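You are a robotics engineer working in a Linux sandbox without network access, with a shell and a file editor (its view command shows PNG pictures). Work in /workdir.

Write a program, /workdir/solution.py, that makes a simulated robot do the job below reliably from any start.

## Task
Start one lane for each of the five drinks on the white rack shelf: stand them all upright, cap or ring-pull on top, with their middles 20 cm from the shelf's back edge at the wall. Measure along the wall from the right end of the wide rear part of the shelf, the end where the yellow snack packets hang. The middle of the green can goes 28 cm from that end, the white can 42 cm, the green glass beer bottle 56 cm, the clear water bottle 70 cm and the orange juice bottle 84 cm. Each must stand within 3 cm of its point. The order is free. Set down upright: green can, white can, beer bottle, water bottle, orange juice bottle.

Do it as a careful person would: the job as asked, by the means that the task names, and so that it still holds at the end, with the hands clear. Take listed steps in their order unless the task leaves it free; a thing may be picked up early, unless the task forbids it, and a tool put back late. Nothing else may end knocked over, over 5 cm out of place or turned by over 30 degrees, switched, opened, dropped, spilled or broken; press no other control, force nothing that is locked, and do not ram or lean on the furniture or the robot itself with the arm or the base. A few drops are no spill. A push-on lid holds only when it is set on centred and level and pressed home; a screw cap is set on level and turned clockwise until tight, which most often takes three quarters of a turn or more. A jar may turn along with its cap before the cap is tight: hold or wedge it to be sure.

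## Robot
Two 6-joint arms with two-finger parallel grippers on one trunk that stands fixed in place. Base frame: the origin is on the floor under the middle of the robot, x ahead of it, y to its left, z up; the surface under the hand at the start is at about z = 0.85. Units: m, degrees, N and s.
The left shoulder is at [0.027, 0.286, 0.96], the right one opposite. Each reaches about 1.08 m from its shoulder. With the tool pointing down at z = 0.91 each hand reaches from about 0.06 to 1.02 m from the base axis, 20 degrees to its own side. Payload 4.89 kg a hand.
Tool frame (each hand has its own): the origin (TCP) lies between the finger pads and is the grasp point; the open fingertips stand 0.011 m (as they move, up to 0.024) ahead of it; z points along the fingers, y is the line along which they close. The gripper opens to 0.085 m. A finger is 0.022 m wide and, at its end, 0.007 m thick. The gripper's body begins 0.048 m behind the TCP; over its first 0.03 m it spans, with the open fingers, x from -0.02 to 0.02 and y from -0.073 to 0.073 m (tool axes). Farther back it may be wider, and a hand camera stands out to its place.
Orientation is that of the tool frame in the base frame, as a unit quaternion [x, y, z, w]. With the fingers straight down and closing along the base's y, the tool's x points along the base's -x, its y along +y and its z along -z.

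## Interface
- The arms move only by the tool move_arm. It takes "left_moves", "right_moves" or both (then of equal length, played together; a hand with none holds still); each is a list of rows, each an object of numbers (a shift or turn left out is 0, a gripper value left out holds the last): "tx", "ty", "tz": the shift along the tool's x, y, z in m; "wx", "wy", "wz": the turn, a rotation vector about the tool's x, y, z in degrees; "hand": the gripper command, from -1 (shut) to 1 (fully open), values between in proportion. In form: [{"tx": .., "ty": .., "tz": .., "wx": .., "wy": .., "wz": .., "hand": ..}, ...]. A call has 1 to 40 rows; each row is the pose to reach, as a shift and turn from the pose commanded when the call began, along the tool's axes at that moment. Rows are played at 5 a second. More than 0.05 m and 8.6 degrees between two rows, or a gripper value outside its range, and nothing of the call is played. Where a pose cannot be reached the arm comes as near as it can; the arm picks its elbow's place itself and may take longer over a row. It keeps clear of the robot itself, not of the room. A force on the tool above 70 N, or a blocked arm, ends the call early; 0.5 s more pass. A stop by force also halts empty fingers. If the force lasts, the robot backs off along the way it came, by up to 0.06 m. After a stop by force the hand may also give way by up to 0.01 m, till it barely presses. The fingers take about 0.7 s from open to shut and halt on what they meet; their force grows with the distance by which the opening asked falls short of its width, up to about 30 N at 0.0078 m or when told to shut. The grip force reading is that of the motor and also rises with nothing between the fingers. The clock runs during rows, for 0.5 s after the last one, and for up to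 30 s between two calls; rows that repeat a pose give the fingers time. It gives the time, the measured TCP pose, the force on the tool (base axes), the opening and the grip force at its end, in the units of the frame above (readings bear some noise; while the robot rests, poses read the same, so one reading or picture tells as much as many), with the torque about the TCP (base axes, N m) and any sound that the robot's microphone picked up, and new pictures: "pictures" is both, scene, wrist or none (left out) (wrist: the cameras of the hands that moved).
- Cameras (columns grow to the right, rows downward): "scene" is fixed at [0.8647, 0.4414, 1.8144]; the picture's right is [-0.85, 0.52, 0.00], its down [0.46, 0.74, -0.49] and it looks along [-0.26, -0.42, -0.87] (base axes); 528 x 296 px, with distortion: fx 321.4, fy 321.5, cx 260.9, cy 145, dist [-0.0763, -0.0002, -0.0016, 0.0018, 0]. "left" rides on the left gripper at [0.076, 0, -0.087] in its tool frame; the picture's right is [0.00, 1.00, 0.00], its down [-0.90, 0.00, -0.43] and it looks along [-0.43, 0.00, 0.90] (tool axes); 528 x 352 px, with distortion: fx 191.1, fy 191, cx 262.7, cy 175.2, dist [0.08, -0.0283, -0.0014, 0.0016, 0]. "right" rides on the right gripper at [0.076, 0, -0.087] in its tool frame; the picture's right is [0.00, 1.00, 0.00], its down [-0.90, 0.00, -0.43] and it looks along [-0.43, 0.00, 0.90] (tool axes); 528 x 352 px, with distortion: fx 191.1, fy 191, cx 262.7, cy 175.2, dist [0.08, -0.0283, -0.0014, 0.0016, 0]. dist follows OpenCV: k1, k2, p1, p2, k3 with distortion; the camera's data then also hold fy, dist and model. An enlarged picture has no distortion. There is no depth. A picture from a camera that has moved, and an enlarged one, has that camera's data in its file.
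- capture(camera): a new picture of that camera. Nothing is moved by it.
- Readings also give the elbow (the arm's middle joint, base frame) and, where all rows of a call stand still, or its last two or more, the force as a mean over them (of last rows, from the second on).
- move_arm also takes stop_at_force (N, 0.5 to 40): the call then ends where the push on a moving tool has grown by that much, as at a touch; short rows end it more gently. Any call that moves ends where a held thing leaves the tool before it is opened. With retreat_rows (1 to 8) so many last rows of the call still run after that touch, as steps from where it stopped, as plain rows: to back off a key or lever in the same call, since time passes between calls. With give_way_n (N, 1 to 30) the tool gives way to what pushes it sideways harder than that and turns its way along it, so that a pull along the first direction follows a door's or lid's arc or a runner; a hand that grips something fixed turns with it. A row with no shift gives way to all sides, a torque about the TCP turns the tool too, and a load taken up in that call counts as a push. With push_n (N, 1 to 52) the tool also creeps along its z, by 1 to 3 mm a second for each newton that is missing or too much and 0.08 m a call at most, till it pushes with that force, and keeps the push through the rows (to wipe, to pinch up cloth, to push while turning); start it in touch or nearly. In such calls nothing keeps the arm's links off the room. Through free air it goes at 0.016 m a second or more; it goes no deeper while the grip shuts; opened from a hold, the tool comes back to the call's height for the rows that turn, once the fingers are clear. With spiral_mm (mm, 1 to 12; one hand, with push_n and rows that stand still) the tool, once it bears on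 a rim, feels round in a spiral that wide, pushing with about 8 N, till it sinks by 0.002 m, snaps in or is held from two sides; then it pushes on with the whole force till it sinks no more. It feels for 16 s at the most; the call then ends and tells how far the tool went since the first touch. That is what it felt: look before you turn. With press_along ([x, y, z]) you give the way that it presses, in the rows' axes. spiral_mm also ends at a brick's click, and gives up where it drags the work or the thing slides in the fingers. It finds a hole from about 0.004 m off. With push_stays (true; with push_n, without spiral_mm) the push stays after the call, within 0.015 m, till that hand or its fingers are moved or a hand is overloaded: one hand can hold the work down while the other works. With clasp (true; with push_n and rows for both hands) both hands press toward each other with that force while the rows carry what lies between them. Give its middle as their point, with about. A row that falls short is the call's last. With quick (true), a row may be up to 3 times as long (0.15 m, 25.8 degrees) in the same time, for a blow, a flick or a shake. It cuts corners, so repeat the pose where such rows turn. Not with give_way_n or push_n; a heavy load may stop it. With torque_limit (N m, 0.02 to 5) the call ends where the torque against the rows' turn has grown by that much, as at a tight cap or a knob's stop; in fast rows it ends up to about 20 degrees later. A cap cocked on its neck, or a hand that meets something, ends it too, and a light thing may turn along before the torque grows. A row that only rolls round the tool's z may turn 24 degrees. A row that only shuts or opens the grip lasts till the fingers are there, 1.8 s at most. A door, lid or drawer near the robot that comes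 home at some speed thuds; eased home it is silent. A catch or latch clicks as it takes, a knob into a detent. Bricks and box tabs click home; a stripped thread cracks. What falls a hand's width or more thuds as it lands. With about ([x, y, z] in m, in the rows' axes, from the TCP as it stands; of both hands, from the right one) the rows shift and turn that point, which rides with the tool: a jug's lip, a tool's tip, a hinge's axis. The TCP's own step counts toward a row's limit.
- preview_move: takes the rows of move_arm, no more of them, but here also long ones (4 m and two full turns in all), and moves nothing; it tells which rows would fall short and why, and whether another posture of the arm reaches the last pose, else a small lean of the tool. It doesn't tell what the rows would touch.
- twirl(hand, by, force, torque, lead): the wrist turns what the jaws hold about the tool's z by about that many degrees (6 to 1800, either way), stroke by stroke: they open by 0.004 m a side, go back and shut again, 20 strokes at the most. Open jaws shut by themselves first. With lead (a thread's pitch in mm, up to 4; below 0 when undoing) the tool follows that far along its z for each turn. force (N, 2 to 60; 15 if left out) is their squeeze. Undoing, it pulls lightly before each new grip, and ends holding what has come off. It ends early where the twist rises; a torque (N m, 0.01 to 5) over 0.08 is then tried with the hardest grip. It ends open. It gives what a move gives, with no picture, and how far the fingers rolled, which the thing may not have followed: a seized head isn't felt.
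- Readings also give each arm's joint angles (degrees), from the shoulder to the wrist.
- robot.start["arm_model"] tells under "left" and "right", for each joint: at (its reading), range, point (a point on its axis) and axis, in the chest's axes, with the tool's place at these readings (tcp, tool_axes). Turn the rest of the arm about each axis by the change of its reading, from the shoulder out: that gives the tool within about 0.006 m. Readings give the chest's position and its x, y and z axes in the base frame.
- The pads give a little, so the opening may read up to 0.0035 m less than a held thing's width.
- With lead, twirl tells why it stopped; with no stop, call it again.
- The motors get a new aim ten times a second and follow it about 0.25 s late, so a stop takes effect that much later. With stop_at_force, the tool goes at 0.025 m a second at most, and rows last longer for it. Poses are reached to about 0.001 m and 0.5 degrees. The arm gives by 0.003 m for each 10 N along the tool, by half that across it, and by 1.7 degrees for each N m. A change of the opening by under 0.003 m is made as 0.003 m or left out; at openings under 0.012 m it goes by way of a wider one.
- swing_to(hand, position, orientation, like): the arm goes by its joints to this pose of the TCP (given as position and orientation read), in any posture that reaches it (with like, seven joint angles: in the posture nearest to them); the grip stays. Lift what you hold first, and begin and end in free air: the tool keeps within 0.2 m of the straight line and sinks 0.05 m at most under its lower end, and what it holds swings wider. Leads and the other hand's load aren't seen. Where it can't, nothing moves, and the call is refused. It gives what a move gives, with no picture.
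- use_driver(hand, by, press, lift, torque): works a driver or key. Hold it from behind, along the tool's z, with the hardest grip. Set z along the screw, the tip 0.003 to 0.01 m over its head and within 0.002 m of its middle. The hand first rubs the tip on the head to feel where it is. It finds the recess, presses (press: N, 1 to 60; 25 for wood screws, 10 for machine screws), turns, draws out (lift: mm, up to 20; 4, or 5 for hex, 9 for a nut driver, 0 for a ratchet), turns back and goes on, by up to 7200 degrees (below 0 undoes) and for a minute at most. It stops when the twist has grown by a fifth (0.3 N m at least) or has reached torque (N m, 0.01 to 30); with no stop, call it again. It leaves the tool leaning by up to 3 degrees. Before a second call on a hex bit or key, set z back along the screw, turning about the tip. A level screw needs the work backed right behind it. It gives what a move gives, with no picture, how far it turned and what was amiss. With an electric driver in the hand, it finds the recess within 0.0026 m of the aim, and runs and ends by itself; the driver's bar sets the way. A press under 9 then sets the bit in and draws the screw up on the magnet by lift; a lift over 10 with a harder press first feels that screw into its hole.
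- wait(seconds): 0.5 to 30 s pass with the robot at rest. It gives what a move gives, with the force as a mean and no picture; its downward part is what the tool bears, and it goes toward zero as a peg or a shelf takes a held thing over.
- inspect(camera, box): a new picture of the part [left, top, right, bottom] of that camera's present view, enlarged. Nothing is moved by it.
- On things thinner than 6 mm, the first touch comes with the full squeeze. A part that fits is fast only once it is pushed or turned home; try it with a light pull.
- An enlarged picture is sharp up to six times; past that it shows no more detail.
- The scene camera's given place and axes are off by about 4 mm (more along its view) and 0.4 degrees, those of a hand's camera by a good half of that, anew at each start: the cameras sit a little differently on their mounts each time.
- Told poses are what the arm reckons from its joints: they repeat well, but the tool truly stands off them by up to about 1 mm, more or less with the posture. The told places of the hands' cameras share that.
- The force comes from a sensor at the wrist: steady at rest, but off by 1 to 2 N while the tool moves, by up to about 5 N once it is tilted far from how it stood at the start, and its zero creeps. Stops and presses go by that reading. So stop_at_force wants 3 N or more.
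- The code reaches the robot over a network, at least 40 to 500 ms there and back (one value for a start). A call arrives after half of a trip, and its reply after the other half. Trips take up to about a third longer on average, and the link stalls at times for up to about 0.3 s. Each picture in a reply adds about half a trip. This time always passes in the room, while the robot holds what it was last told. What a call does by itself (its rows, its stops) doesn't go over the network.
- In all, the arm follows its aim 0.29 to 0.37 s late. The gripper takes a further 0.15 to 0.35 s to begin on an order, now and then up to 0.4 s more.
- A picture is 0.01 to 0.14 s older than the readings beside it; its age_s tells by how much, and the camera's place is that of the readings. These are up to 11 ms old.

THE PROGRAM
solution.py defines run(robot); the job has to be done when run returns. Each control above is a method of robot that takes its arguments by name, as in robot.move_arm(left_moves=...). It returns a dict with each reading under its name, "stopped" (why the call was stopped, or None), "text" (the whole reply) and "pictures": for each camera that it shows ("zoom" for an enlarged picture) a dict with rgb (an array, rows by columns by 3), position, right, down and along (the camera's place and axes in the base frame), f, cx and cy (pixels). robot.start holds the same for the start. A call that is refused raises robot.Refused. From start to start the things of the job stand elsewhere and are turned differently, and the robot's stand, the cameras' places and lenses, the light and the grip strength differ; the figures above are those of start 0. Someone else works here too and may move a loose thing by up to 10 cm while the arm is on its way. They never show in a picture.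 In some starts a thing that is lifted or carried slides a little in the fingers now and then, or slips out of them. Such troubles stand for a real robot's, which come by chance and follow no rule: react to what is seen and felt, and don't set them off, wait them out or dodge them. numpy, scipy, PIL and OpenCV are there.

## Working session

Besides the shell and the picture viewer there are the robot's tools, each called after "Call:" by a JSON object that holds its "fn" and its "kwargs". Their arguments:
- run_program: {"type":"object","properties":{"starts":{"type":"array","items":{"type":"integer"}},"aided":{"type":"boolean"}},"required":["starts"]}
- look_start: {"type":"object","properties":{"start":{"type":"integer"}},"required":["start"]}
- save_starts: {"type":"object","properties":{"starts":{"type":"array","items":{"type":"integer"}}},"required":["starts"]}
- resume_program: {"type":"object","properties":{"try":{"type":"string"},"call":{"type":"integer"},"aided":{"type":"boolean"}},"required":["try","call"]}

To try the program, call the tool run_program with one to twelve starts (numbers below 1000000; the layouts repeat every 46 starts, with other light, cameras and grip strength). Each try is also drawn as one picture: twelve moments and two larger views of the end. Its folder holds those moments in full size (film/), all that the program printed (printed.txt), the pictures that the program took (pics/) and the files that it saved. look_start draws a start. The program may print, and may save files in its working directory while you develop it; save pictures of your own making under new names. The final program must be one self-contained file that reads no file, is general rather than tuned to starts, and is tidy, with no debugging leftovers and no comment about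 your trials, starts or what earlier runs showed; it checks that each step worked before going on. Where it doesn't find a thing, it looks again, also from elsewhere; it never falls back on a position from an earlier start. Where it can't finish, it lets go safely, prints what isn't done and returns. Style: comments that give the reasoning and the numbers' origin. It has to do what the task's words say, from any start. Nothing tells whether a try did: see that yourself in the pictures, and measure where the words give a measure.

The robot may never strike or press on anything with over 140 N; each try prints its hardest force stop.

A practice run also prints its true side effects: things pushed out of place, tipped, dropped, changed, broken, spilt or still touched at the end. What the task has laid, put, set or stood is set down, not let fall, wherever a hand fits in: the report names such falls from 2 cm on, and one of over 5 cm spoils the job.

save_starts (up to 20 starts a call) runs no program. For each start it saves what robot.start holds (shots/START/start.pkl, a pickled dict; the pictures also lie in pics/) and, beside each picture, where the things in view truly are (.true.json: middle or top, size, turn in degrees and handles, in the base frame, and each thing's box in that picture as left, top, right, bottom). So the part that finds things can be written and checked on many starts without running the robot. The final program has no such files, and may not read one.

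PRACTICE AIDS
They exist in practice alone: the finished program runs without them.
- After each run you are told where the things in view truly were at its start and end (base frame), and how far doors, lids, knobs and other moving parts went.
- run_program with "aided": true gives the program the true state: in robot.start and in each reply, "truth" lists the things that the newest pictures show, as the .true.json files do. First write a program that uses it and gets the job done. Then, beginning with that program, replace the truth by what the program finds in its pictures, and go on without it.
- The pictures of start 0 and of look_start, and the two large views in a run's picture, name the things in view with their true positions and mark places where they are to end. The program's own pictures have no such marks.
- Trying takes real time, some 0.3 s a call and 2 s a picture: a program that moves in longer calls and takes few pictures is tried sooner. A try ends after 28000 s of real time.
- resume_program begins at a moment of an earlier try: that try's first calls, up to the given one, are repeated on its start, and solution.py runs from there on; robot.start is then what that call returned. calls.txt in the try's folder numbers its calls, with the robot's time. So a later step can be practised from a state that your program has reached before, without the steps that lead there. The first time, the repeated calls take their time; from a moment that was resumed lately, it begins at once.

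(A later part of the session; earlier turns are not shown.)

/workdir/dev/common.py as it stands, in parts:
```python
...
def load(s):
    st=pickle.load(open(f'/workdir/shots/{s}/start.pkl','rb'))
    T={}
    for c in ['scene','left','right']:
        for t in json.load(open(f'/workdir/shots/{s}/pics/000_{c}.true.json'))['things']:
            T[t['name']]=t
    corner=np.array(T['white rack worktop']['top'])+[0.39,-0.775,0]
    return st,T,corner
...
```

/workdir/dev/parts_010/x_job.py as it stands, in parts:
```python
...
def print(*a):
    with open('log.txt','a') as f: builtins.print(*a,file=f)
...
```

Call:
{"fn": "run_program", "kwargs": {"starts": [20,21,22,23,24,25,26,27,28,29,30,31]}}

```text
start 20: the program ran to its end; ended at 717 s after 282 calls; force stops 0; side effects: none; picture: runs/013_start20/film.png
truly, at the start (base frame, m): lager can middle [0.755, -0.365, 0.883], turned -144.0 degrees; white rack worktop top [0.66, 0.24, 0.85], turned -90.0 degrees; wheat beer can middle [0.713, -0.127, 0.883], turned 40.0 degrees; beer bottle middle [0.443, 0.006, 0.987], turned -149.0 degrees; water bottle middle [0.338, 0.363, 0.956], turned -34.0 degrees; orange juice bottle middle [0.6, 0.424, 0.966], turned -66.0 degrees; lid middle [0.6, 0.424, 1.079], turned -66.0 degrees; lid middle [0.338, 0.363, 1.06], turned -34.0 degrees; ring pull middle [0.707, -0.301, 0.882], turned to -0.0 degrees (shut 0.0, open 85.0); ring pull middle [0.662, -0.066, 0.884], turned to -0.0 degrees (shut 0.0, open 85.0); crown cap middle [0.443, 0.006, 1.123], turned -149.0 degrees; bottle opener middle [0.41, 0.497, 0.857], turned -90.0 degrees; peanut packet middle [0.53, -0.587, 0.861], turned -128.0 degrees
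truly, at the end (base frame, m): lager can middle [0.851, -0.275, 0.933], turned 136.0 degrees; white rack worktop top [0.66, 0.24, 0.85], turned -90.0 degrees; wheat beer can middle [0.853, -0.135, 0.933], turned -80.0 degrees; beer bottle middle [0.855, 0.0, 0.987], turned -132.0 degrees; water bottle middle [0.855, 0.145, 0.956], turned -46.0 degrees; orange juice bottle middle [0.856, 0.284, 0.966], turned -81.0 degrees
truly, parts that move: ring pull turns from 0 (shut) to 85 (open) degrees: -0 at the start, -0 to -0 on the way, -0 at the end; ring pull turns from 0 (shut) to 85 (open) degrees: -0 at the start, -0 to -0 on the way, -0 at the end; ring pull turns from 0 (shut) to 85 (open) degrees: -0 at the start, -0 to -0 on the way, -0 at the end; ring pull turns from 0 (shut) to 85 (open) degrees: -0 at the start, -0 to -0 on the way, -0 at the end; ring pull turns from 0 (shut) to 85 (open) degrees: -0 at the start, -0 to -0 on the way, -0 at the end; ring pull turns from 0 (shut) to 85 (open) degrees: -0 at the start, -0 to -0 on the way, -0 at the end; ring pull turns from 0 (shut) to 85 (open) degrees: -0 at the start, -0 to -0 on the way, -0 at the end; ring pull turns from 0 (shut) to 85 (open) degrees: -0 at the start, -0 to -0 on the way, -0 at the end
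All five drinks stand upright at the heads of their lanes.

start 21: the program ran to its end; ended at 686 s after 276 calls; force stops 0; side effects: none; picture: runs/013_start21/film.png
truly, at the start (base frame, m): lager can middle [0.705, -0.365, 0.883], turned -144.0 degrees; white rack worktop top [0.61, 0.24, 0.85], turned -90.0 degrees; wheat beer can middle [0.663, -0.127, 0.883], turned 40.0 degrees; beer bottle middle [0.555, 0.07, 0.987], turned 97.0 degrees; water bottle middle [0.401, 0.045, 0.956], turned 108.0 degrees; orange juice bottle middle [0.598, 0.45, 0.966], turned 37.0 degrees; crown cap middle [0.555, 0.07, 1.123], turned 97.0 degrees; lid middle [0.401, 0.045, 1.06], turned 108.0 degrees; ring pull middle [0.612, -0.066, 0.884], turned to -0.0 degrees (shut 0.0, open 85.0); lid middle [0.598, 0.45, 1.079], turned 37.0 degrees; ring pull middle [0.657, -0.301, 0.882], turned to -0.0 degrees (shut 0.0, open 85.0)
truly, at the end (base frame, m): lager can middle [0.803, -0.274, 0.933], turned 136.0 degrees; white rack worktop top [0.61, 0.24, 0.85], turned -90.0 degrees; wheat beer can middle [0.802, -0.136, 0.933], turned -78.0 degrees; beer bottle middle [0.805, 0.004, 0.987], turned 99.0 degrees; water bottle middle [0.805, 0.146, 0.956], turned 95.0 degrees; orange juice bottle middle [0.804, 0.286, 0.966], turned 20.0 degrees
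truly, parts that move: ring pull turns from 0 (shut) to 85 (open) degrees: -0 at the start, -0 to -0 on the way, -0 at the end; ring pull turns from 0 (shut) to 85 (open) degrees: -0 at the start, -0 to -0 on the way, -0 at the end; ring pull turns from 0 (shut) to 85 (open) degrees: -0 at the start, -0 to -0 on the way, -0 at the end; ring pull turns from 0 (shut) to 85 (open) degrees: -0 at the start, -0 to -0 on the way, -0 at the end; ring pull turns from 0 (shut) to 85 (open) degrees: -0 at the start, -0 to -0 on the way, -0 at the end; ring pull turns from 0 (shut) to 85 (open) degrees: -0 at the start, -0 to -0 on the way, -0 at the end; ring pull turns from 0 (shut) to 85 (open) degrees: -0 at the start, -0 to -0 on the way, -0 at the end; ring pull turns from 0 (shut) to 85 (open) degrees: -0 at the start, -0 to -0 on the way, -0 at the end
All five drinks stand upright at the heads of their lanes.

start 22: the program ran to its end; ended at 594 s after 274 calls; force stops 0; side effects: none; picture: runs/013_start22/film.png
truly, at the start (base frame, m): lager can middle [0.705, -0.365, 0.883], turned -144.0 degrees; white rack worktop top [0.61, 0.24, 0.85], turned -90.0 degrees; wheat beer can middle [0.663, -0.127, 0.883], turned 40.0 degrees; beer bottle middle [0.476, -0.133, 0.987], turned -106.0 degrees; water bottle middle [0.498, 0.218, 0.956], turned -49.0 degrees; orange juice bottle middle [0.696, 0.132, 0.966], turned 87.0 degrees; crown cap middle [0.476, -0.133, 1.123], turned -106.0 degrees; lid middle [0.498, 0.218, 1.06], turned -49.0 degrees; lid middle [0.696, 0.132, 1.079], turned 87.0 degrees; ring pull middle [0.657, -0.301, 0.882], turned to -0.0 degrees (shut 0.0, open 85.0); ring pull middle [0.612, -0.066, 0.884], turned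 to -0.0 degrees (shut 0.0, open 85.0)
truly, at the end (base frame, m): lager can middle [0.802, -0.276, 0.933], turned 136.0 degrees; white rack worktop top [0.61, 0.24, 0.85], turned -90.0 degrees; wheat beer can middle [0.803, -0.135, 0.933], turned -79.0 degrees; beer bottle middle [0.8, 0.003, 0.987], turned -105.0 degrees; water bottle middle [0.807, 0.144, 0.956], turned -67.0 degrees; orange juice bottle middle [0.807, 0.284, 0.966], turned 101.0 degrees
truly, parts that move: ring pull turns from 0 (shut) to 85 (open) degrees: -0 at the start, -0 to -0 on the way, -0 at the end; ring pull turns from 0 (shut) to 85 (open) degrees: -0 at the start, -0 to -0 on the way, -0 at the end; ring pull turns from 0 (shut) to 85 (open) degrees: -0 at the start, -0 to -0 on the way, -0 at the end; ring pull turns from 0 (shut) to 85 (open) degrees: -0 at the start, -0 to -0 on the way, -0 at the end; ring pull turns from 0 (shut) to 85 (open) degrees: -0 at the start, -0 to -0 on the way, -0 at the end; ring pull turns from 0 (shut) to 85 (open) degrees: -0 at the start, -0 to -0 on the way, -0 at the end; ring pull turns from 0 (shut) to 85 (open) degrees: -0 at the start, -0 to -0 on the way, -0 at the end; ring pull turns from 0 (shut) to 85 (open) degrees: -0 at the start, -0 to -0 on the way, -0 at the end
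All five drinks stand upright at the heads of their lanes.

start 23: the program ran to its end; ended at 603 s after 268 calls; force stops 0; side effects: none; picture: runs/013_start23/film.png
truly, at the start (base frame, m): lager can middle [0.705, -0.365, 0.883], turned -144.0 degrees; white rack worktop top [0.61, 0.24, 0.85], turned -90.0 degrees; wheat beer can middle [0.663, -0.127, 0.883], turned 40.0 degrees; beer bottle middle [0.757, 0.179, 0.987], turned -176.0 degrees; water bottle middle [0.409, 0.081, 0.956], turned 113.0 degrees; orange juice bottle middle [0.476, 0.446, 0.966], turned -113.0 degrees; lid middle [0.476, 0.446, 1.079], turned -113.0 degrees; crown cap middle [0.757, 0.179, 1.123], turned -176.0 degrees; lid middle [0.409, 0.081, 1.06], turned 113.0 degrees; ring pull middle [0.657, -0.301, 0.882], turned to -0.0 degrees (shut 0.0, open 85.0); ring pull middle [0.612, -0.066, 0.884], turned to -0.0 degrees (shut 0.0, open 85.0); bottle opener middle [0.36, 0.497, 0.857], turned -90.0 degrees; peanut packet middle [0.48, -0.587, 0.861], turned -128.0 degrees
truly, at the end (base frame, m): lager can middle [0.801, -0.276, 0.933], turned 135.0 degrees; white rack worktop top [0.61, 0.24, 0.85], turned -90.0 degrees; wheat beer can middle [0.802, -0.136, 0.933], turned -94.0 degrees; beer bottle middle [0.804, 0.009, 0.987], turned 169.0 degrees; water bottle middle [0.806, 0.145, 0.956], turned 131.0 degrees; orange juice bottle middle [0.802, 0.287, 0.966], turned -91.0 degrees
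truly, parts that move: ring pull turns from 0 (shut) to 85 (open) degrees: -0 at the start, -0 to -0 on the way, -0 at the end; ring pull turns from 0 (shut) to 85 (open) degrees: -0 at the start, -0 to -0 on the way, -0 at the end; ring pull turns from 0 (shut) to 85 (open) degrees: -0 at the start, -0 to -0 on the way, -0 at the end; ring pull turns from 0 (shut) to 85 (open) degrees: -0 at the start, -0 to -0 on the way, -0 at the end; ring pull turns from 0 (shut) to 85 (open) degrees: -0 at the start, -0 to -0 on the way, -0 at the end; ring pull turns from 0 (shut) to 85 (open) degrees: -0 at the start, -0 to -0 on the way, -0 at the end; ring pull turns from 0 (shut) to 85 (open) degrees: -0 at the start, -0 to -0 on the way, -0 at the end; ring pull turns from 0 (shut) to 85 (open) degrees: -0 at the start, -0 to -0 on the way, -0 at the end
All five drinks stand upright at the heads of their lanes.

start 24: the program ran to its end; ended at 738 s after 333 calls; force stops 0; side effects: none; picture: runs/013_start24/film.png
truly, at the start (base frame, m): lager can middle [0.705, -0.415, 0.883], turned -144.0 degrees; white rack worktop top [0.61, 0.19, 0.85], turned -90.0 degrees; wheat beer can middle [0.663, -0.177, 0.883], turned 40.0 degrees; beer bottle middle [0.504, -0.179, 0.987], turned 167.0 degrees; water bottle middle [0.412, 0.16, 0.956], turned 111.0 degrees; orange juice bottle middle [0.449, 0.064, 0.966], turned -94.0 degrees; lid middle [0.412, 0.16, 1.06], turned 111.0 degrees; lid middle [0.449, 0.064, 1.079], turned -94.0 degrees; crown cap middle [0.504, -0.179, 1.123], turned 167.0 degrees; ring pull middle [0.657, -0.351, 0.882], turned to -0.0 degrees (shut 0.0, open 85.0); ring pull middle [0.612, -0.116, 0.884], turned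 to -0.0 degrees (shut 0.0, open 85.0); bottle opener middle [0.36, 0.447, 0.857], turned -90.0 degrees; peanut packet middle [0.48, -0.637, 0.861], turned -128.0 degrees
truly, at the end (base frame, m): lager can middle [0.803, -0.329, 0.934], turned 177.0 degrees; white rack worktop top [0.61, 0.19, 0.85], turned -90.0 degrees; wheat beer can middle [0.802, -0.187, 0.933], turned -115.0 degrees; beer bottle middle [0.806, -0.045, 0.987], turned 163.0 degrees; water bottle middle [0.807, 0.095, 0.956], turned 89.0 degrees; orange juice bottle middle [0.807, 0.237, 0.966], turned -70.0 degrees
truly, parts that move: ring pull turns from 0 (shut) to 85 (open) degrees: -0 at the start, -0 to -0 on the way, -0 at the end; ring pull turns from 0 (shut) to 85 (open) degrees: -0 at the start, -0 to -0 on the way, -0 at the end; ring pull turns from 0 (shut) to 85 (open) degrees: -0 at the start, -0 to -0 on the way, -0 at the end; ring pull turns from 0 (shut) to 85 (open) degrees: -0 at the start, -0 to -0 on the way, -0 at the end; ring pull turns from 0 (shut) to 85 (open) degrees: -0 at the start, -0 to -0 on the way, -0 at the end; ring pull turns from 0 (shut) to 85 (open) degrees: -0 at the start, -0 to -0 on the way, -0 at the end; ring pull turns from 0 (shut) to 85 (open) degrees: -0 at the start, -0 to -0 on the way, -0 at the end; ring pull turns from 0 (shut) to 85 (open) degrees: -0 at the start, -0 to -0 on the way, -0 at the end
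Looking again: the beer bottle didn't come up with the hand.
Looking again: the green can isn't in front of the hand.
All five drinks stand upright at the heads of their lanes.

start 25: the program ran to its end; ended at 628 s after 276 calls; force stops 0; side effects: none; picture: runs/013_start25/film.png
truly, at the start (base frame, m): lager can middle [0.705, -0.365, 0.883], turned -144.0 degrees; white rack worktop top [0.61, 0.24, 0.85], turned -90.0 degrees; wheat beer can middle [0.663, -0.127, 0.883], turned 40.0 degrees; beer bottle middle [0.385, 0.077, 0.987], turned 26.0 degrees; water bottle middle [0.392, 0.33, 0.956], turned 117.0 degrees; orange juice bottle middle [0.534, 0.476, 0.966], turned -52.0 degrees; ring pull middle [0.657, -0.301, 0.882], turned to -0.0 degrees (shut 0.0, open 85.0); lid middle [0.392, 0.33, 1.06], turned 117.0 degrees; lid middle [0.534, 0.476, 1.079], turned -52.0 degrees; crown cap middle [0.385, 0.077, 1.123], turned 26.0 degrees; ring pull middle [0.612, -0.066, 0.884], turned to -0.0 degrees (shut 0.0, open 85.0); peanut packet middle [0.48, -0.587, 0.861], turned -128.0 degrees
truly, at the end (base frame, m): lager can middle [0.803, -0.275, 0.933], turned 136.0 degrees; white rack worktop top [0.61, 0.24, 0.85], turned -90.0 degrees; wheat beer can middle [0.803, -0.136, 0.933], turned -79.0 degrees; beer bottle middle [0.808, 0.004, 0.987], turned 39.0 degrees; water bottle middle [0.803, 0.145, 0.956], turned 115.0 degrees; orange juice bottle middle [0.807, 0.287, 0.966], turned -77.0 degrees
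truly, parts that move: ring pull turns from 0 (shut) to 85 (open) degrees: -0 at the start, -0 to -0 on the way, -0 at the end; ring pull turns from 0 (shut) to 85 (open) degrees: -0 at the start, -0 to -0 on the way, -0 at the end; ring pull turns from 0 (shut) to 85 (open) degrees: -0 at the start, -0 to -0 on the way, -0 at the end; ring pull turns from 0 (shut) to 85 (open) degrees: -0 at the start, -0 to -0 on the way, -0 at the end; ring pull turns from 0 (shut) to 85 (open) degrees: -0 at the start, -0 to -0 on the way, -0 at the end; ring pull turns from 0 (shut) to 85 (open) degrees: -0 at the start, -0 to -0 on the way, -0 at the end; ring pull turns from 0 (shut) to 85 (open) degrees: -0 at the start, -0 to -0 on the way, -0 at the end; ring pull turns from 0 (shut) to 85 (open) degrees: -0 at the start, -0 to -0 on the way, -0 at the end
All five drinks stand upright at the heads of their lanes.

start 26: the program ran to its end; ended at 693 s after 260 calls; force stops 0; side effects: none; picture: runs/013_start26/film.png
truly, at the start (base frame, m): lager can middle [0.755, -0.315, 0.883], turned -144.0 degrees; white rack worktop top [0.66, 0.29, 0.85], turned -90.0 degrees; wheat beer can middle [0.713, -0.077, 0.883], turned 40.0 degrees; beer bottle middle [0.815, 0.236, 0.987], turned -88.0 degrees; water bottle middle [0.506, 0.42, 0.956], turned 32.0 degrees; orange juice bottle middle [0.794, 0.45, 0.966], turned 23.0 degrees; lid middle [0.506, 0.42, 1.06], turned 32.0 degrees; crown cap middle [0.815, 0.236, 1.123], turned -88.0 degrees; lid middle [0.794, 0.45, 1.079], turned 23.0 degrees; ring pull middle [0.662, -0.016, 0.884], turned to -0.0 degrees (shut 0.0, open 85.0); ring pull middle [0.707, -0.251, 0.882], turned to -0.0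 degrees (shut 0.0, open 85.0)
truly, at the end (base frame, m): lager can middle [0.85, -0.225, 0.933], turned 138.0 degrees; white rack worktop top [0.66, 0.29, 0.85], turned -90.0 degrees; wheat beer can middle [0.85, -0.084, 0.933], turned -76.0 degrees; beer bottle middle [0.853, 0.055, 0.987], turned -100.0 degrees; water bottle middle [0.852, 0.194, 0.956], turned 23.0 degrees; orange juice bottle middle [0.853, 0.334, 0.966], turned 13.0 degrees
truly, parts that move: ring pull turns from 0 (shut) to 85 (open) degrees: -0 at the start, -0 to -0 on the way, -0 at the end; ring pull turns from 0 (shut) to 85 (open) degrees: -0 at the start, -0 to -0 on the way, -0 at the end; ring pull turns from 0 (shut) to 85 (open) degrees: -0 at the start, -0 to -0 on the way, -0 at the end; ring pull turns from 0 (shut) to 85 (open) degrees: -0 at the start, -0 to -0 on the way, -0 at the end; ring pull turns from 0 (shut) to 85 (open) degrees: -0 at the start, -0 to -0 on the way, -0 at the end; ring pull turns from 0 (shut) to 85 (open) degrees: -0 at the start, -0 to -0 on the way, -0 at the end; ring pull turns from 0 (shut) to 85 (open) degrees: -0 at the start, -0 to -0 on the way, -0 at the end; ring pull turns from 0 (shut) to 85 (open) degrees: -0 at the start, -0 to -0 on the way, -0 at the end
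All five drinks stand upright at the heads of their lanes.

start 27: the program ran to its end; ended at 685 s after 286 calls; force stops 0; side effects: none; picture: runs/013_start27/film.png
truly, at the start (base frame, m): lager can middle [0.705, -0.365, 0.883], turned -144.0 degrees; white rack worktop top [0.61, 0.24, 0.85], turned -90.0 degrees; wheat beer can middle [0.663, -0.127, 0.883], turned 40.0 degrees; beer bottle middle [0.465, 0.185, 0.987], turned 29.0 degrees; water bottle middle [0.292, 0.132, 0.956], turned -105.0 degrees; orange juice bottle middle [0.597, 0.42, 0.966], turned 148.0 degrees; crown cap middle [0.465, 0.185, 1.123], turned 29.0 degrees; lid middle [0.597, 0.42, 1.079], turned 148.0 degrees; lid middle [0.292, 0.132, 1.06], turned -105.0 degrees; ring pull middle [0.612, -0.066, 0.884], turned to -0.0 degrees (shut 0.0, open 85.0); ring pull middle [0.657, -0.301, 0.882], turned to -0.0 degrees (shut 0.0, open 85.0); bottle opener middle [0.36, 0.497, 0.857], turned -90.0 degrees
truly, at the end (base frame, m): lager can middle [0.802, -0.274, 0.933], turned 136.0 degrees; white rack worktop top [0.61, 0.24, 0.85], turned -90.0 degrees; wheat beer can middle [0.803, -0.135, 0.933], turned -79.0 degrees; beer bottle middle [0.807, 0.006, 0.987], turned 18.0 degrees; water bottle middle [0.806, 0.145, 0.956], turned -130.0 degrees; orange juice bottle middle [0.804, 0.286, 0.966], turned 133.0 degrees
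truly, parts that move: ring pull turns from 0 (shut) to 85 (open) degrees: -0 at the start, -0 to -0 on the way, -0 at the end; ring pull turns from 0 (shut) to 85 (open) degrees: -0 at the start, -0 to -0 on the way, -0 at the end; ring pull turns from 0 (shut) to 85 (open) degrees: -0 at the start, -0 to -0 on the way, -0 at the end; ring pull turns from 0 (shut) to 85 (open) degrees: -0 at the start, -0 to -0 on the way, -0 at the end; ring pull turns from 0 (shut) to 85 (open) degrees: -0 at the start, -0 to -0 on the way, -0 at the end; ring pull turns from 0 (shut) to 85 (open) degrees: -0 at the start, -0 to -0 on the way, -0 at the end; ring pull turns from 0 (shut) to 85 (open) degrees: -0 at the start, -0 to -0 on the way, -0 at the end; ring pull turns from 0 (shut) to 85 (open) degrees: -0 at the start, -0 to -0 on the way, -0 at the end
All five drinks stand upright at the heads of their lanes.

start 28: the program ran to its end; ended at 657 s after 257 calls; force stops 0; side effects: none; picture: runs/013_start28/film.png
truly, at the start (base frame, m): lager can middle [0.755, -0.315, 0.883], turned -144.0 degrees; white rack worktop top [0.66, 0.29, 0.85], turned -90.0 degrees; wheat beer can middle [0.713, -0.077, 0.883], turned 40.0 degrees; beer bottle middle [0.652, 0.075, 0.987], turned 85.0 degrees; water bottle middle [0.627, 0.255, 0.956], turned -148.0 degrees; orange juice bottle middle [0.715, 0.411, 0.966], turned -120.0 degrees; lid middle [0.627, 0.255, 1.06], turned -148.0 degrees; crown cap middle [0.652, 0.075, 1.123], turned 85.0 degrees; ring pull middle [0.707, -0.251, 0.882], turned to -0.0 degrees (shut 0.0, open 85.0); lid middle [0.715, 0.411, 1.079], turned -120.0 degrees; ring pull middle [0.662, -0.016, 0.884], turned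 to -0.0 degrees (shut 0.0, open 85.0); peanut packet middle [0.53, -0.537, 0.861], turned -128.0 degrees
truly, at the end (base frame, m): lager can middle [0.851, -0.225, 0.933], turned 139.0 degrees; white rack worktop top [0.66, 0.29, 0.85], turned -90.0 degrees; wheat beer can middle [0.853, -0.087, 0.933], turned -76.0 degrees; beer bottle middle [0.853, 0.056, 0.987], turned 88.0 degrees; water bottle middle [0.854, 0.194, 0.956], turned -151.0 degrees; orange juice bottle middle [0.859, 0.336, 0.966], turned -127.0 degrees
truly, parts that move: ring pull turns from 0 (shut) to 85 (open) degrees: -0 at the start, -0 to -0 on the way, -0 at the end; ring pull turns from 0 (shut) to 85 (open) degrees: -0 at the start, -0 to -0 on the way, -0 at the end; ring pull turns from 0 (shut) to 85 (open) degrees: -0 at the start, -0 to -0 on the way, -0 at the end; ring pull turns from 0 (shut) to 85 (open) degrees: -0 at the start, -0 to -0 on the way, -0 at the end; ring pull turns from 0 (shut) to 85 (open) degrees: -0 at the start, -0 to -0 on the way, -0 at the end; ring pull turns from 0 (shut) to 85 (open) degrees: -0 at the start, -0 to -0 on the way, -0 at the end; ring pull turns from 0 (shut) to 85 (open) degrees: -0 at the start, -0 to -0 on the way, -0 at the end; ring pull turns from 0 (shut) to 85 (open) degrees: -0 at the start, -0 to -0 on the way, -0 at the end
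All five drinks stand upright at the heads of their lanes.

start 29: the program ran to its end; ended at 587 s after 265 calls; force stops 0; side effects: none; picture: runs/013_start29/film.png
truly, at the start (base frame, m): lager can middle [0.705, -0.315, 0.883], turned -144.0 degrees; white rack worktop top [0.61, 0.29, 0.85], turned -90.0 degrees; wheat beer can middle [0.663, -0.077, 0.883], turned 40.0 degrees; beer bottle middle [0.521, 0.073, 0.987], turned -172.0 degrees; water bottle middle [0.497, 0.425, 0.956], turned 142.0 degrees; orange juice bottle middle [0.664, 0.283, 0.966], turned -75.0 degrees; lid middle [0.497, 0.425, 1.06], turned 142.0 degrees; lid middle [0.664, 0.283, 1.079], turned -75.0 degrees; crown cap middle [0.521, 0.073, 1.123], turned -172.0 degrees; ring pull middle [0.657, -0.251, 0.882], turned to -0.0 degrees (shut 0.0, open 85.0)
truly, at the end (base frame, m): lager can middle [0.802, -0.225, 0.933], turned 140.0 degrees; white rack worktop top [0.61, 0.29, 0.85], turned -90.0 degrees; wheat beer can middle [0.801, -0.084, 0.933], turned -91.0 degrees; beer bottle middle [0.805, 0.057, 0.987], turned -165.0 degrees; water bottle middle [0.806, 0.196, 0.956], turned 132.0 degrees; orange juice bottle middle [0.808, 0.335, 0.966], turned -73.0 degrees
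truly, parts that move: ring pull turns from 0 (shut) to 85 (open) degrees: -0 at the start, -0 to -0 on the way, -0 at the end; ring pull turns from 0 (shut) to 85 (open) degrees: -0 at the start, -0 to -0 on the way, -0 at the end; ring pull turns from 0 (shut) to 85 (open) degrees: -0 at the start, -0 to -0 on the way, -0 at the end; ring pull turns from 0 (shut) to 85 (open) degrees: -0 at the start, -0 to -0 on the way, -0 at the end; ring pull turns from 0 (shut) to 85 (open) degrees: -0 at the start, -0 to -0 on the way, -0 at the end; ring pull turns from 0 (shut) to 85 (open) degrees: -0 at the start, -0 to -0 on the way, -0 at the end; ring pull turns from 0 (shut) to 85 (open) degrees: -0 at the start, -0 to -0 on the way, -0 at the end; ring pull turns from 0 (shut) to 85 (open) degrees: -0 at the start, -0 to -0 on the way, -0 at the end
All five drinks stand upright at the heads of their lanes.

start 30: the program ran to its end; ended at 644 s after 267 calls; force stops 0; side effects: none; picture: runs/013_start30/film.png
truly, at the start (base frame, m): lager can middle [0.705, -0.365, 0.883], turned -144.0 degrees; white rack worktop top [0.61, 0.24, 0.85], turned -90.0 degrees; wheat beer can middle [0.663, -0.127, 0.883], turned 40.0 degrees; beer bottle middle [0.495, 0.276, 0.987], turned 169.0 degrees; water bottle middle [0.393, -0.02, 0.956], turned 107.0 degrees; orange juice bottle middle [0.707, 0.302, 0.966], turned -2.0 degrees; crown cap middle [0.495, 0.276, 1.123], turned 169.0 degrees; lid middle [0.393, -0.02, 1.06], turned 106.0 degrees; lid middle [0.707, 0.302, 1.079], turned -2.0 degrees; ring pull middle [0.612, -0.066, 0.884], turned to -0.0 degrees (shut 0.0, open 85.0); ring pull middle [0.657, -0.301, 0.882], turned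 to -0.0 degrees (shut 0.0, open 85.0)
truly, at the end (base frame, m): lager can middle [0.801, -0.275, 0.933], turned 136.0 degrees; white rack worktop top [0.61, 0.24, 0.85], turned -90.0 degrees; wheat beer can middle [0.802, -0.134, 0.933], turned -78.0 degrees; beer bottle middle [0.804, 0.006, 0.987], turned 146.0 degrees; water bottle middle [0.806, 0.145, 0.956], turned 100.0 degrees; orange juice bottle middle [0.804, 0.283, 0.966], turned -4.0 degrees
truly, parts that move: ring pull turns from 0 (shut) to 85 (open) degrees: -0 at the start, -0 to -0 on the way, -0 at the end; ring pull turns from 0 (shut) to 85 (open) degrees: -0 at the start, -0 to -0 on the way, -0 at the end; ring pull turns from 0 (shut) to 85 (open) degrees: -0 at the start, -0 to -0 on the way, -0 at the end; ring pull turns from 0 (shut) to 85 (open) degrees: -0 at the start, -0 to -0 on the way, -0 at the end; ring pull turns from 0 (shut) to 85 (open) degrees: -0 at the start, -0 to -0 on the way, -0 at the end; ring pull turns from 0 (shut) to 85 (open) degrees: -0 at the start, -0 to -0 on the way, -0 at the end; ring pull turns from 0 (shut) to 85 (open) degrees: -0 at the start, -0 to -0 on the way, -0 at the end; ring pull turns from 0 (shut) to 85 (open) degrees: -0 at the start, -0 to -0 on the way, -0 at the end
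All five drinks stand upright at the heads of their lanes.

start 31: the program ran to its end; ended at 725 s after 288 calls; force stops 0; side effects: none; picture: runs/013_start31/film.png
truly, at the start (base frame, m): lager can middle [0.705, -0.365, 0.883], turned -144.0 degrees; white rack worktop top [0.61, 0.24, 0.85], turned -90.0 degrees; wheat beer can middle [0.663, -0.127, 0.883], turned 40.0 degrees; beer bottle middle [0.553, 0.164, 0.987], turned -11.0 degrees; water bottle middle [0.305, 0.088, 0.956], turned 160.0 degrees; orange juice bottle middle [0.426, 0.272, 0.966], turned -116.0 degrees; crown cap middle [0.553, 0.164, 1.123], turned -11.0 degrees; lid middle [0.426, 0.272, 1.079], turned -116.0 degrees; lid middle [0.305, 0.088, 1.06], turned 160.0 degrees; ring pull middle [0.657, -0.301, 0.882], turned to -0.0 degrees (shut 0.0, open 85.0); ring pull middle [0.612, -0.066, 0.884], turned to -0.0 degrees (shut 0.0, open 85.0)
truly, at the end (base frame, m): lager can middle [0.801, -0.276, 0.933], turned 136.0 degrees; white rack worktop top [0.61, 0.24, 0.85], turned -90.0 degrees; wheat beer can middle [0.802, -0.137, 0.933], turned -78.0 degrees; beer bottle middle [0.806, 0.003, 0.987], turned -18.0 degrees; water bottle middle [0.804, 0.145, 0.956], turned 138.0 degrees; orange juice bottle middle [0.802, 0.287, 0.966], turned -113.0 degrees
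truly, parts that move: ring pull turns from 0 (shut) to 85 (open) degrees: -0 at the start, -0 to -0 on the way, -0 at the end; ring pull turns from 0 (shut) to 85 (open) degrees: -0 at the start, -0 to -0 on the way, -0 at the end; ring pull turns from 0 (shut) to 85 (open) degrees: -0 at the start, -0 to -0 on the way, -0 at the end; ring pull turns from 0 (shut) to 85 (open) degrees: -0 at the start, -0 to -0 on the way, -0 at the end; ring pull turns from 0 (shut) to 85 (open) degrees: -0 at the start, -0 to -0 on the way, -0 at the end; ring pull turns from 0 (shut) to 85 (open) degrees: -0 at the start, -0 to -0 on the way, -0 at the end; ring pull turns from 0 (shut) to 85 (open) degrees: -0 at the start, -0 to -0 on the way, -0 at the end; ring pull turns from 0 (shut) to 85 (open) degrees: -0 at the start, -0 to -0 on the way, -0 at the end
All five drinks stand upright at the heads of their lanes.
```

```bash
cd /workdir/runs && ls 013_start24 013_start24/film | head -30; ls 013_start24/pics | tail -4; ls 013_start24/pics | wc -l; python3 - <<'EOF'
import numpy as np,glob,json
from PIL import Image,ImageDraw
E={20:(.66,.24,.851,-.275,.853,-.135,.855,0,.855,.145,.856,.284),
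21:(.61,.24,.803,-.274,.802,-.136,.805,.004,.805,.146,.804,.286),
22:(.61,.24,.802,-.276,.803,-.135,.8,.003,.807,.144,.807,.284),
23:(.61,.24,.801,-.276,.802,-.136,.804,.009,.806,.145,.802,.287),
24:(.61,.19,.803,-.329,.802,-.187,.806,-.045,.807,.095,.807,.237),
25:(.61,.24,.803,-.275,.803,-.136,.808,.004,.803,.145,.807,.287),
26:(.66,.29,.85,-.225,.85,-.084,.853,.055,.852,.194,.853,.334),
27:(.61,.24,.802,-.274,.803,-.135,.807,.006,.806,.145,.804,.286),
28:(.66,.29,.851,-.225,.853,-.087,.853,.056,.854,.194,.859,.336),
29:(.61,.29,.802,-.225,.801,-.084,.805,.057,.806,.196,.808,.335),
30:(.61,.24,.801,-.275,.802,-.134,.804,.006,.806,.145,.804,.283),
31:(.61,.24,.801,-.276,.802,-.137,.806,.003,.804,.145,.802,.287)}
l=np.array([.28,.42,.56,.7,.84]);A=[];B=[]
M=Image.new('RGB',(4*400,3*260))
for i,(s,e) in enumerate(E.items()):
    p=np.reshape(e[2:],(5,2))-e[:2]
    A+=list(np.hypot(p[:,0]-.2,p[:,1]+.81-l));B+=list(np.hypot(p[:,0]-.19,p[:,1]+.775-l))
    f=sorted(glob.glob(f'013_start{s}/pics/*right.png'))[-3];c=json.load(open(f[:-4]+'.json'))
    d=np.array([e[2],(e[3]+e[5])/2,.99])-c['position'];z=d@c['along'];u=c['cx']+c['f']*(d@c['right'])/z;v=c['cy']+c['f']*(d@c['down'])/z
    im=Image.open(f).crop((int(u-60),int(v-39),int(u+60),int(v+39))).resize((400,260),Image.LANCZOS);ImageDraw.Draw(im).text((4,4),str(s),fill='red');M.paste(im,(i%4*400,i//4*260))
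M.save('/workdir/dev/tops.png');print('to marks',1000*min(A),1000*max(A),'to board reading',1000*min(B),1000*max(B))
EOF
```

```text
013_start24:
calls.txt
film
film.png
pics
printed.txt
solution.py

013_start24/film:
00_0s.png
01_44s.png
02_71s.png
03_97s.png
04_144s.png
05_181s.png
06_227s.png
07_300s.png
08_391s.png
09_486s.png
10_613s.png
11_738s.png
374_left.json
374_left.png
375_right.json
375_right.png
194
to marks 11.180339887498983 19.924858845171276 to board reading 16.492422502470667 25.49509756796394
```

View /workdir/dev/tops.png

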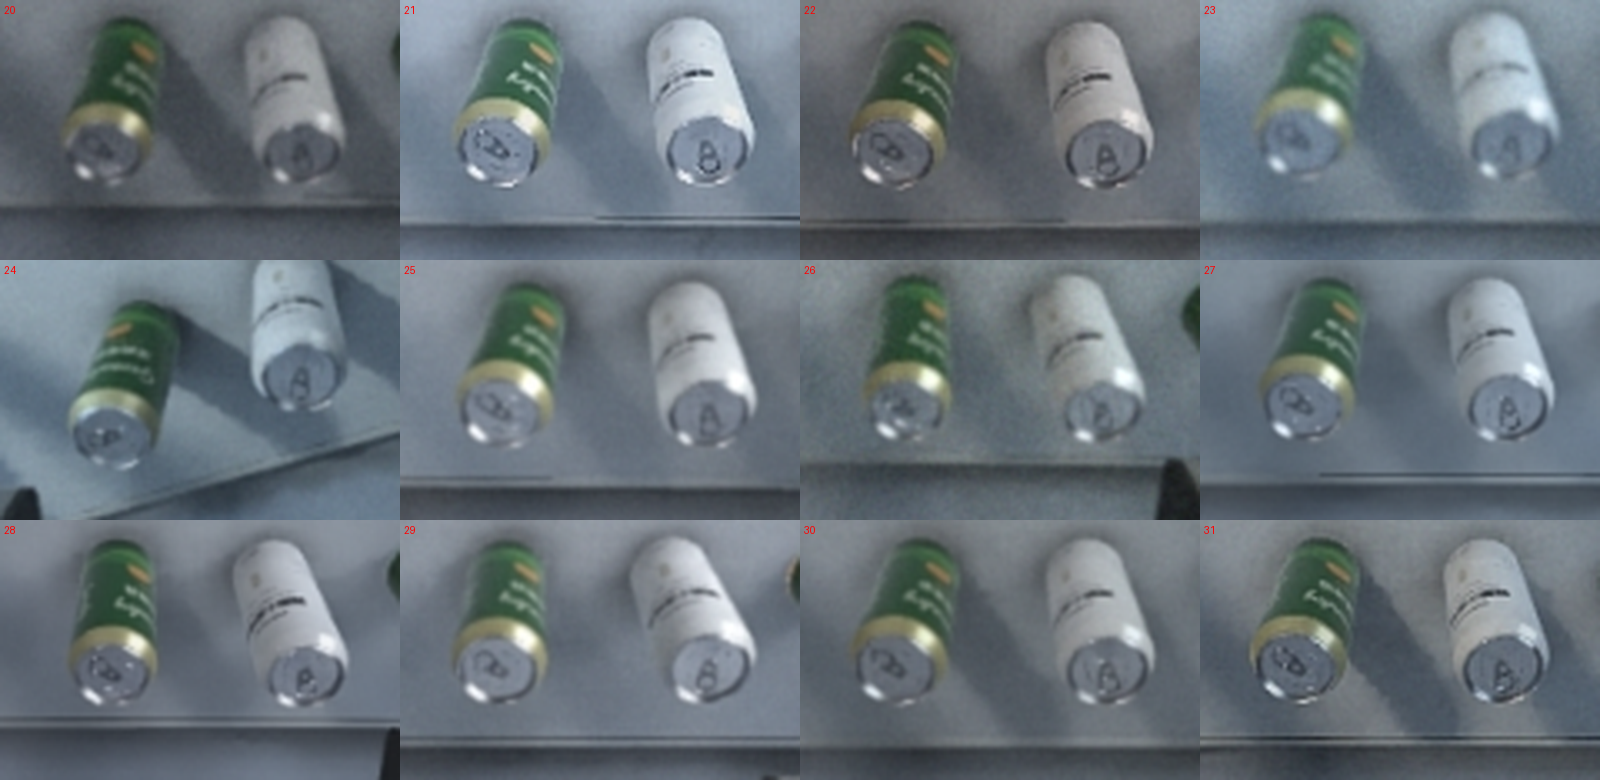

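View /workdir/runs/013_start24/film.png

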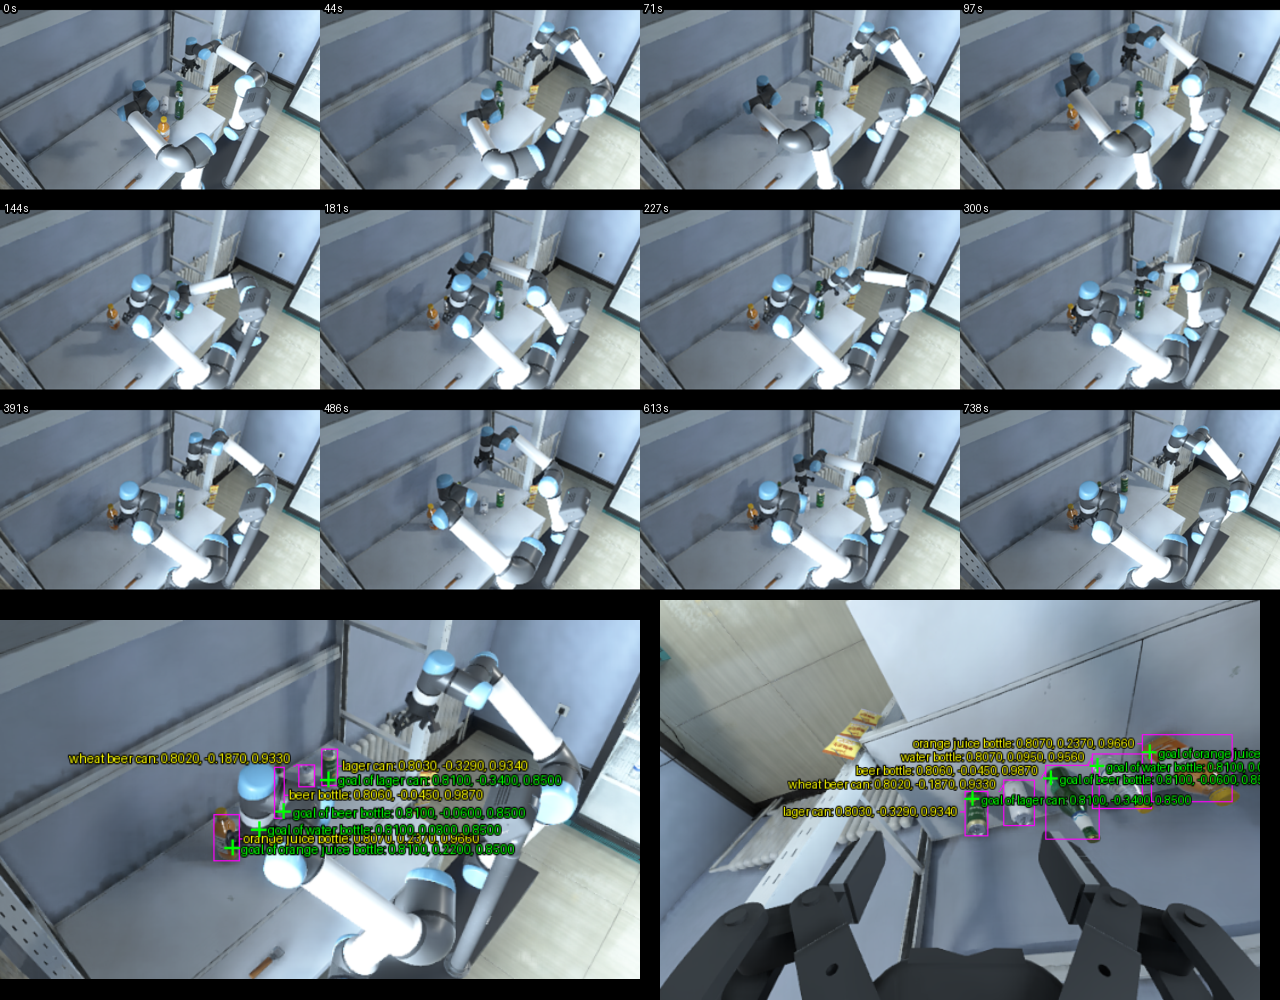

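```bash
cd /workdir/runs/013_start24 && sed -n '90,135p' calls.txt | cut -c1-90 | awk '{printf "%s | ", $0} END{print ""}' | cut -c1-2500; python3 - <<'EOF'
import glob,json
for f in sorted(glob.glob('pics/*right.json')):
    c=json.load(open(f))
    if c['position'][2]<1.33: print(f,[round(v,2) for v in c['position']],end='; ')
EOF
```

```text
90 197.5 s capture | 91 215.5 s move_arm | 92 215.5 s capture | 93 215.6 s capture | 94 221.2 s move_arm | 95 221.2 s capture | 96 221.4 s capture | 97 223.7 s move_arm | 98 225.6 s move_arm | 99 227.2 s move_arm | 100 229.9 s move_arm | 101 232.6 s move_arm | 102 235.3 s move_arm | 103 238.4 s move_arm | 104 238.4 s capture | 105 238.6 s capture | 106 241.5 s move_arm | 107 244.4 s move_arm | 108 244.4 s capture | 109 244.6 s capture | 110 246.7 s move_arm | 111 248.8 s move_arm | 112 248.8 s capture | 113 248.9 s capture | 114 270.2 s move_arm | 115 270.2 s capture | 116 270.4 s capture | 117 276.1 s move_arm | 118 276.2 s capture | 119 276.3 s capture | 120 279.1 s move_arm | 121 280.9 s move_arm | 122 283.0 s move_arm | 123 285.1 s move_arm | 124 287.0 s move_arm | 125 288.9 s move_arm | 126 290.8 s move_arm | 127 292.6 s move_arm | 128 294.5 s move_arm | 129 296.5 s move_arm | 130 298.2 s move_arm | 131 300.4 s move_arm | 132 302.6 s move_arm | 133 304.4 s move_arm | 134 306.3 s move_arm | 135 308.2 s move_arm | 
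pics/000_right.json [0.51, -0.35, 1.25]; pics/068_right.json [0.31, 0.05, 1.17]; pics/071_right.json [0.34, 0.08, 1.1]; pics/115_right.json [0.35, -0.21, 1.21]; pics/118_right.json [0.4, -0.2, 1.14]; pics/141_right.json [0.69, -0.41, 1.07]; pics/144_right.json [0.72, -0.44, 1.0]; pics/191_right.json [0.54, -0.27, 1.17]; pics/211_right.json [0.36, -0.21, 1.21]; pics/214_right.json [0.4, -0.2, 1.14]; pics/311_right.json [0.6, -0.18, 1.17]; pics/314_right.json [0.59, -0.19, 1.09]; pics/344_right.json [0.43, -0.28, 1.1]; pics/347_right.json [0.47, -0.28, 1.03]; 
```

```bash
cd /workdir/runs/013_start24 && ls pics | grep png | awk -F_ '$1>=180 && $1<=208' | tr '\n' ' '; python3 - <<'EOF'
import glob
from PIL import Image,ImageDraw
R=[f for f in sorted(glob.glob('pics/*right.png')) if 175<int(f[5:8])<191]
F=[R[-1],'pics/191_right.png','pics/190_left.png','pics/344_right.png']
M=Image.new('RGB',(1056,704))
for i,f in enumerate(F):
    im=Image.open(f).convert('RGB');ImageDraw.Draw(im).text((4,4),f,fill='red');M.paste(im,(i%2*528,i//2*352))
M.save('/workdir/dev/s24.png')
EOF
```

```text
182_left.png 183_right.png 186_left.png 187_right.png 190_left.png 191_right.png 197_left.png 198_right.png 201_left.png 202_right.png 206_left.png 207_right.png 
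```

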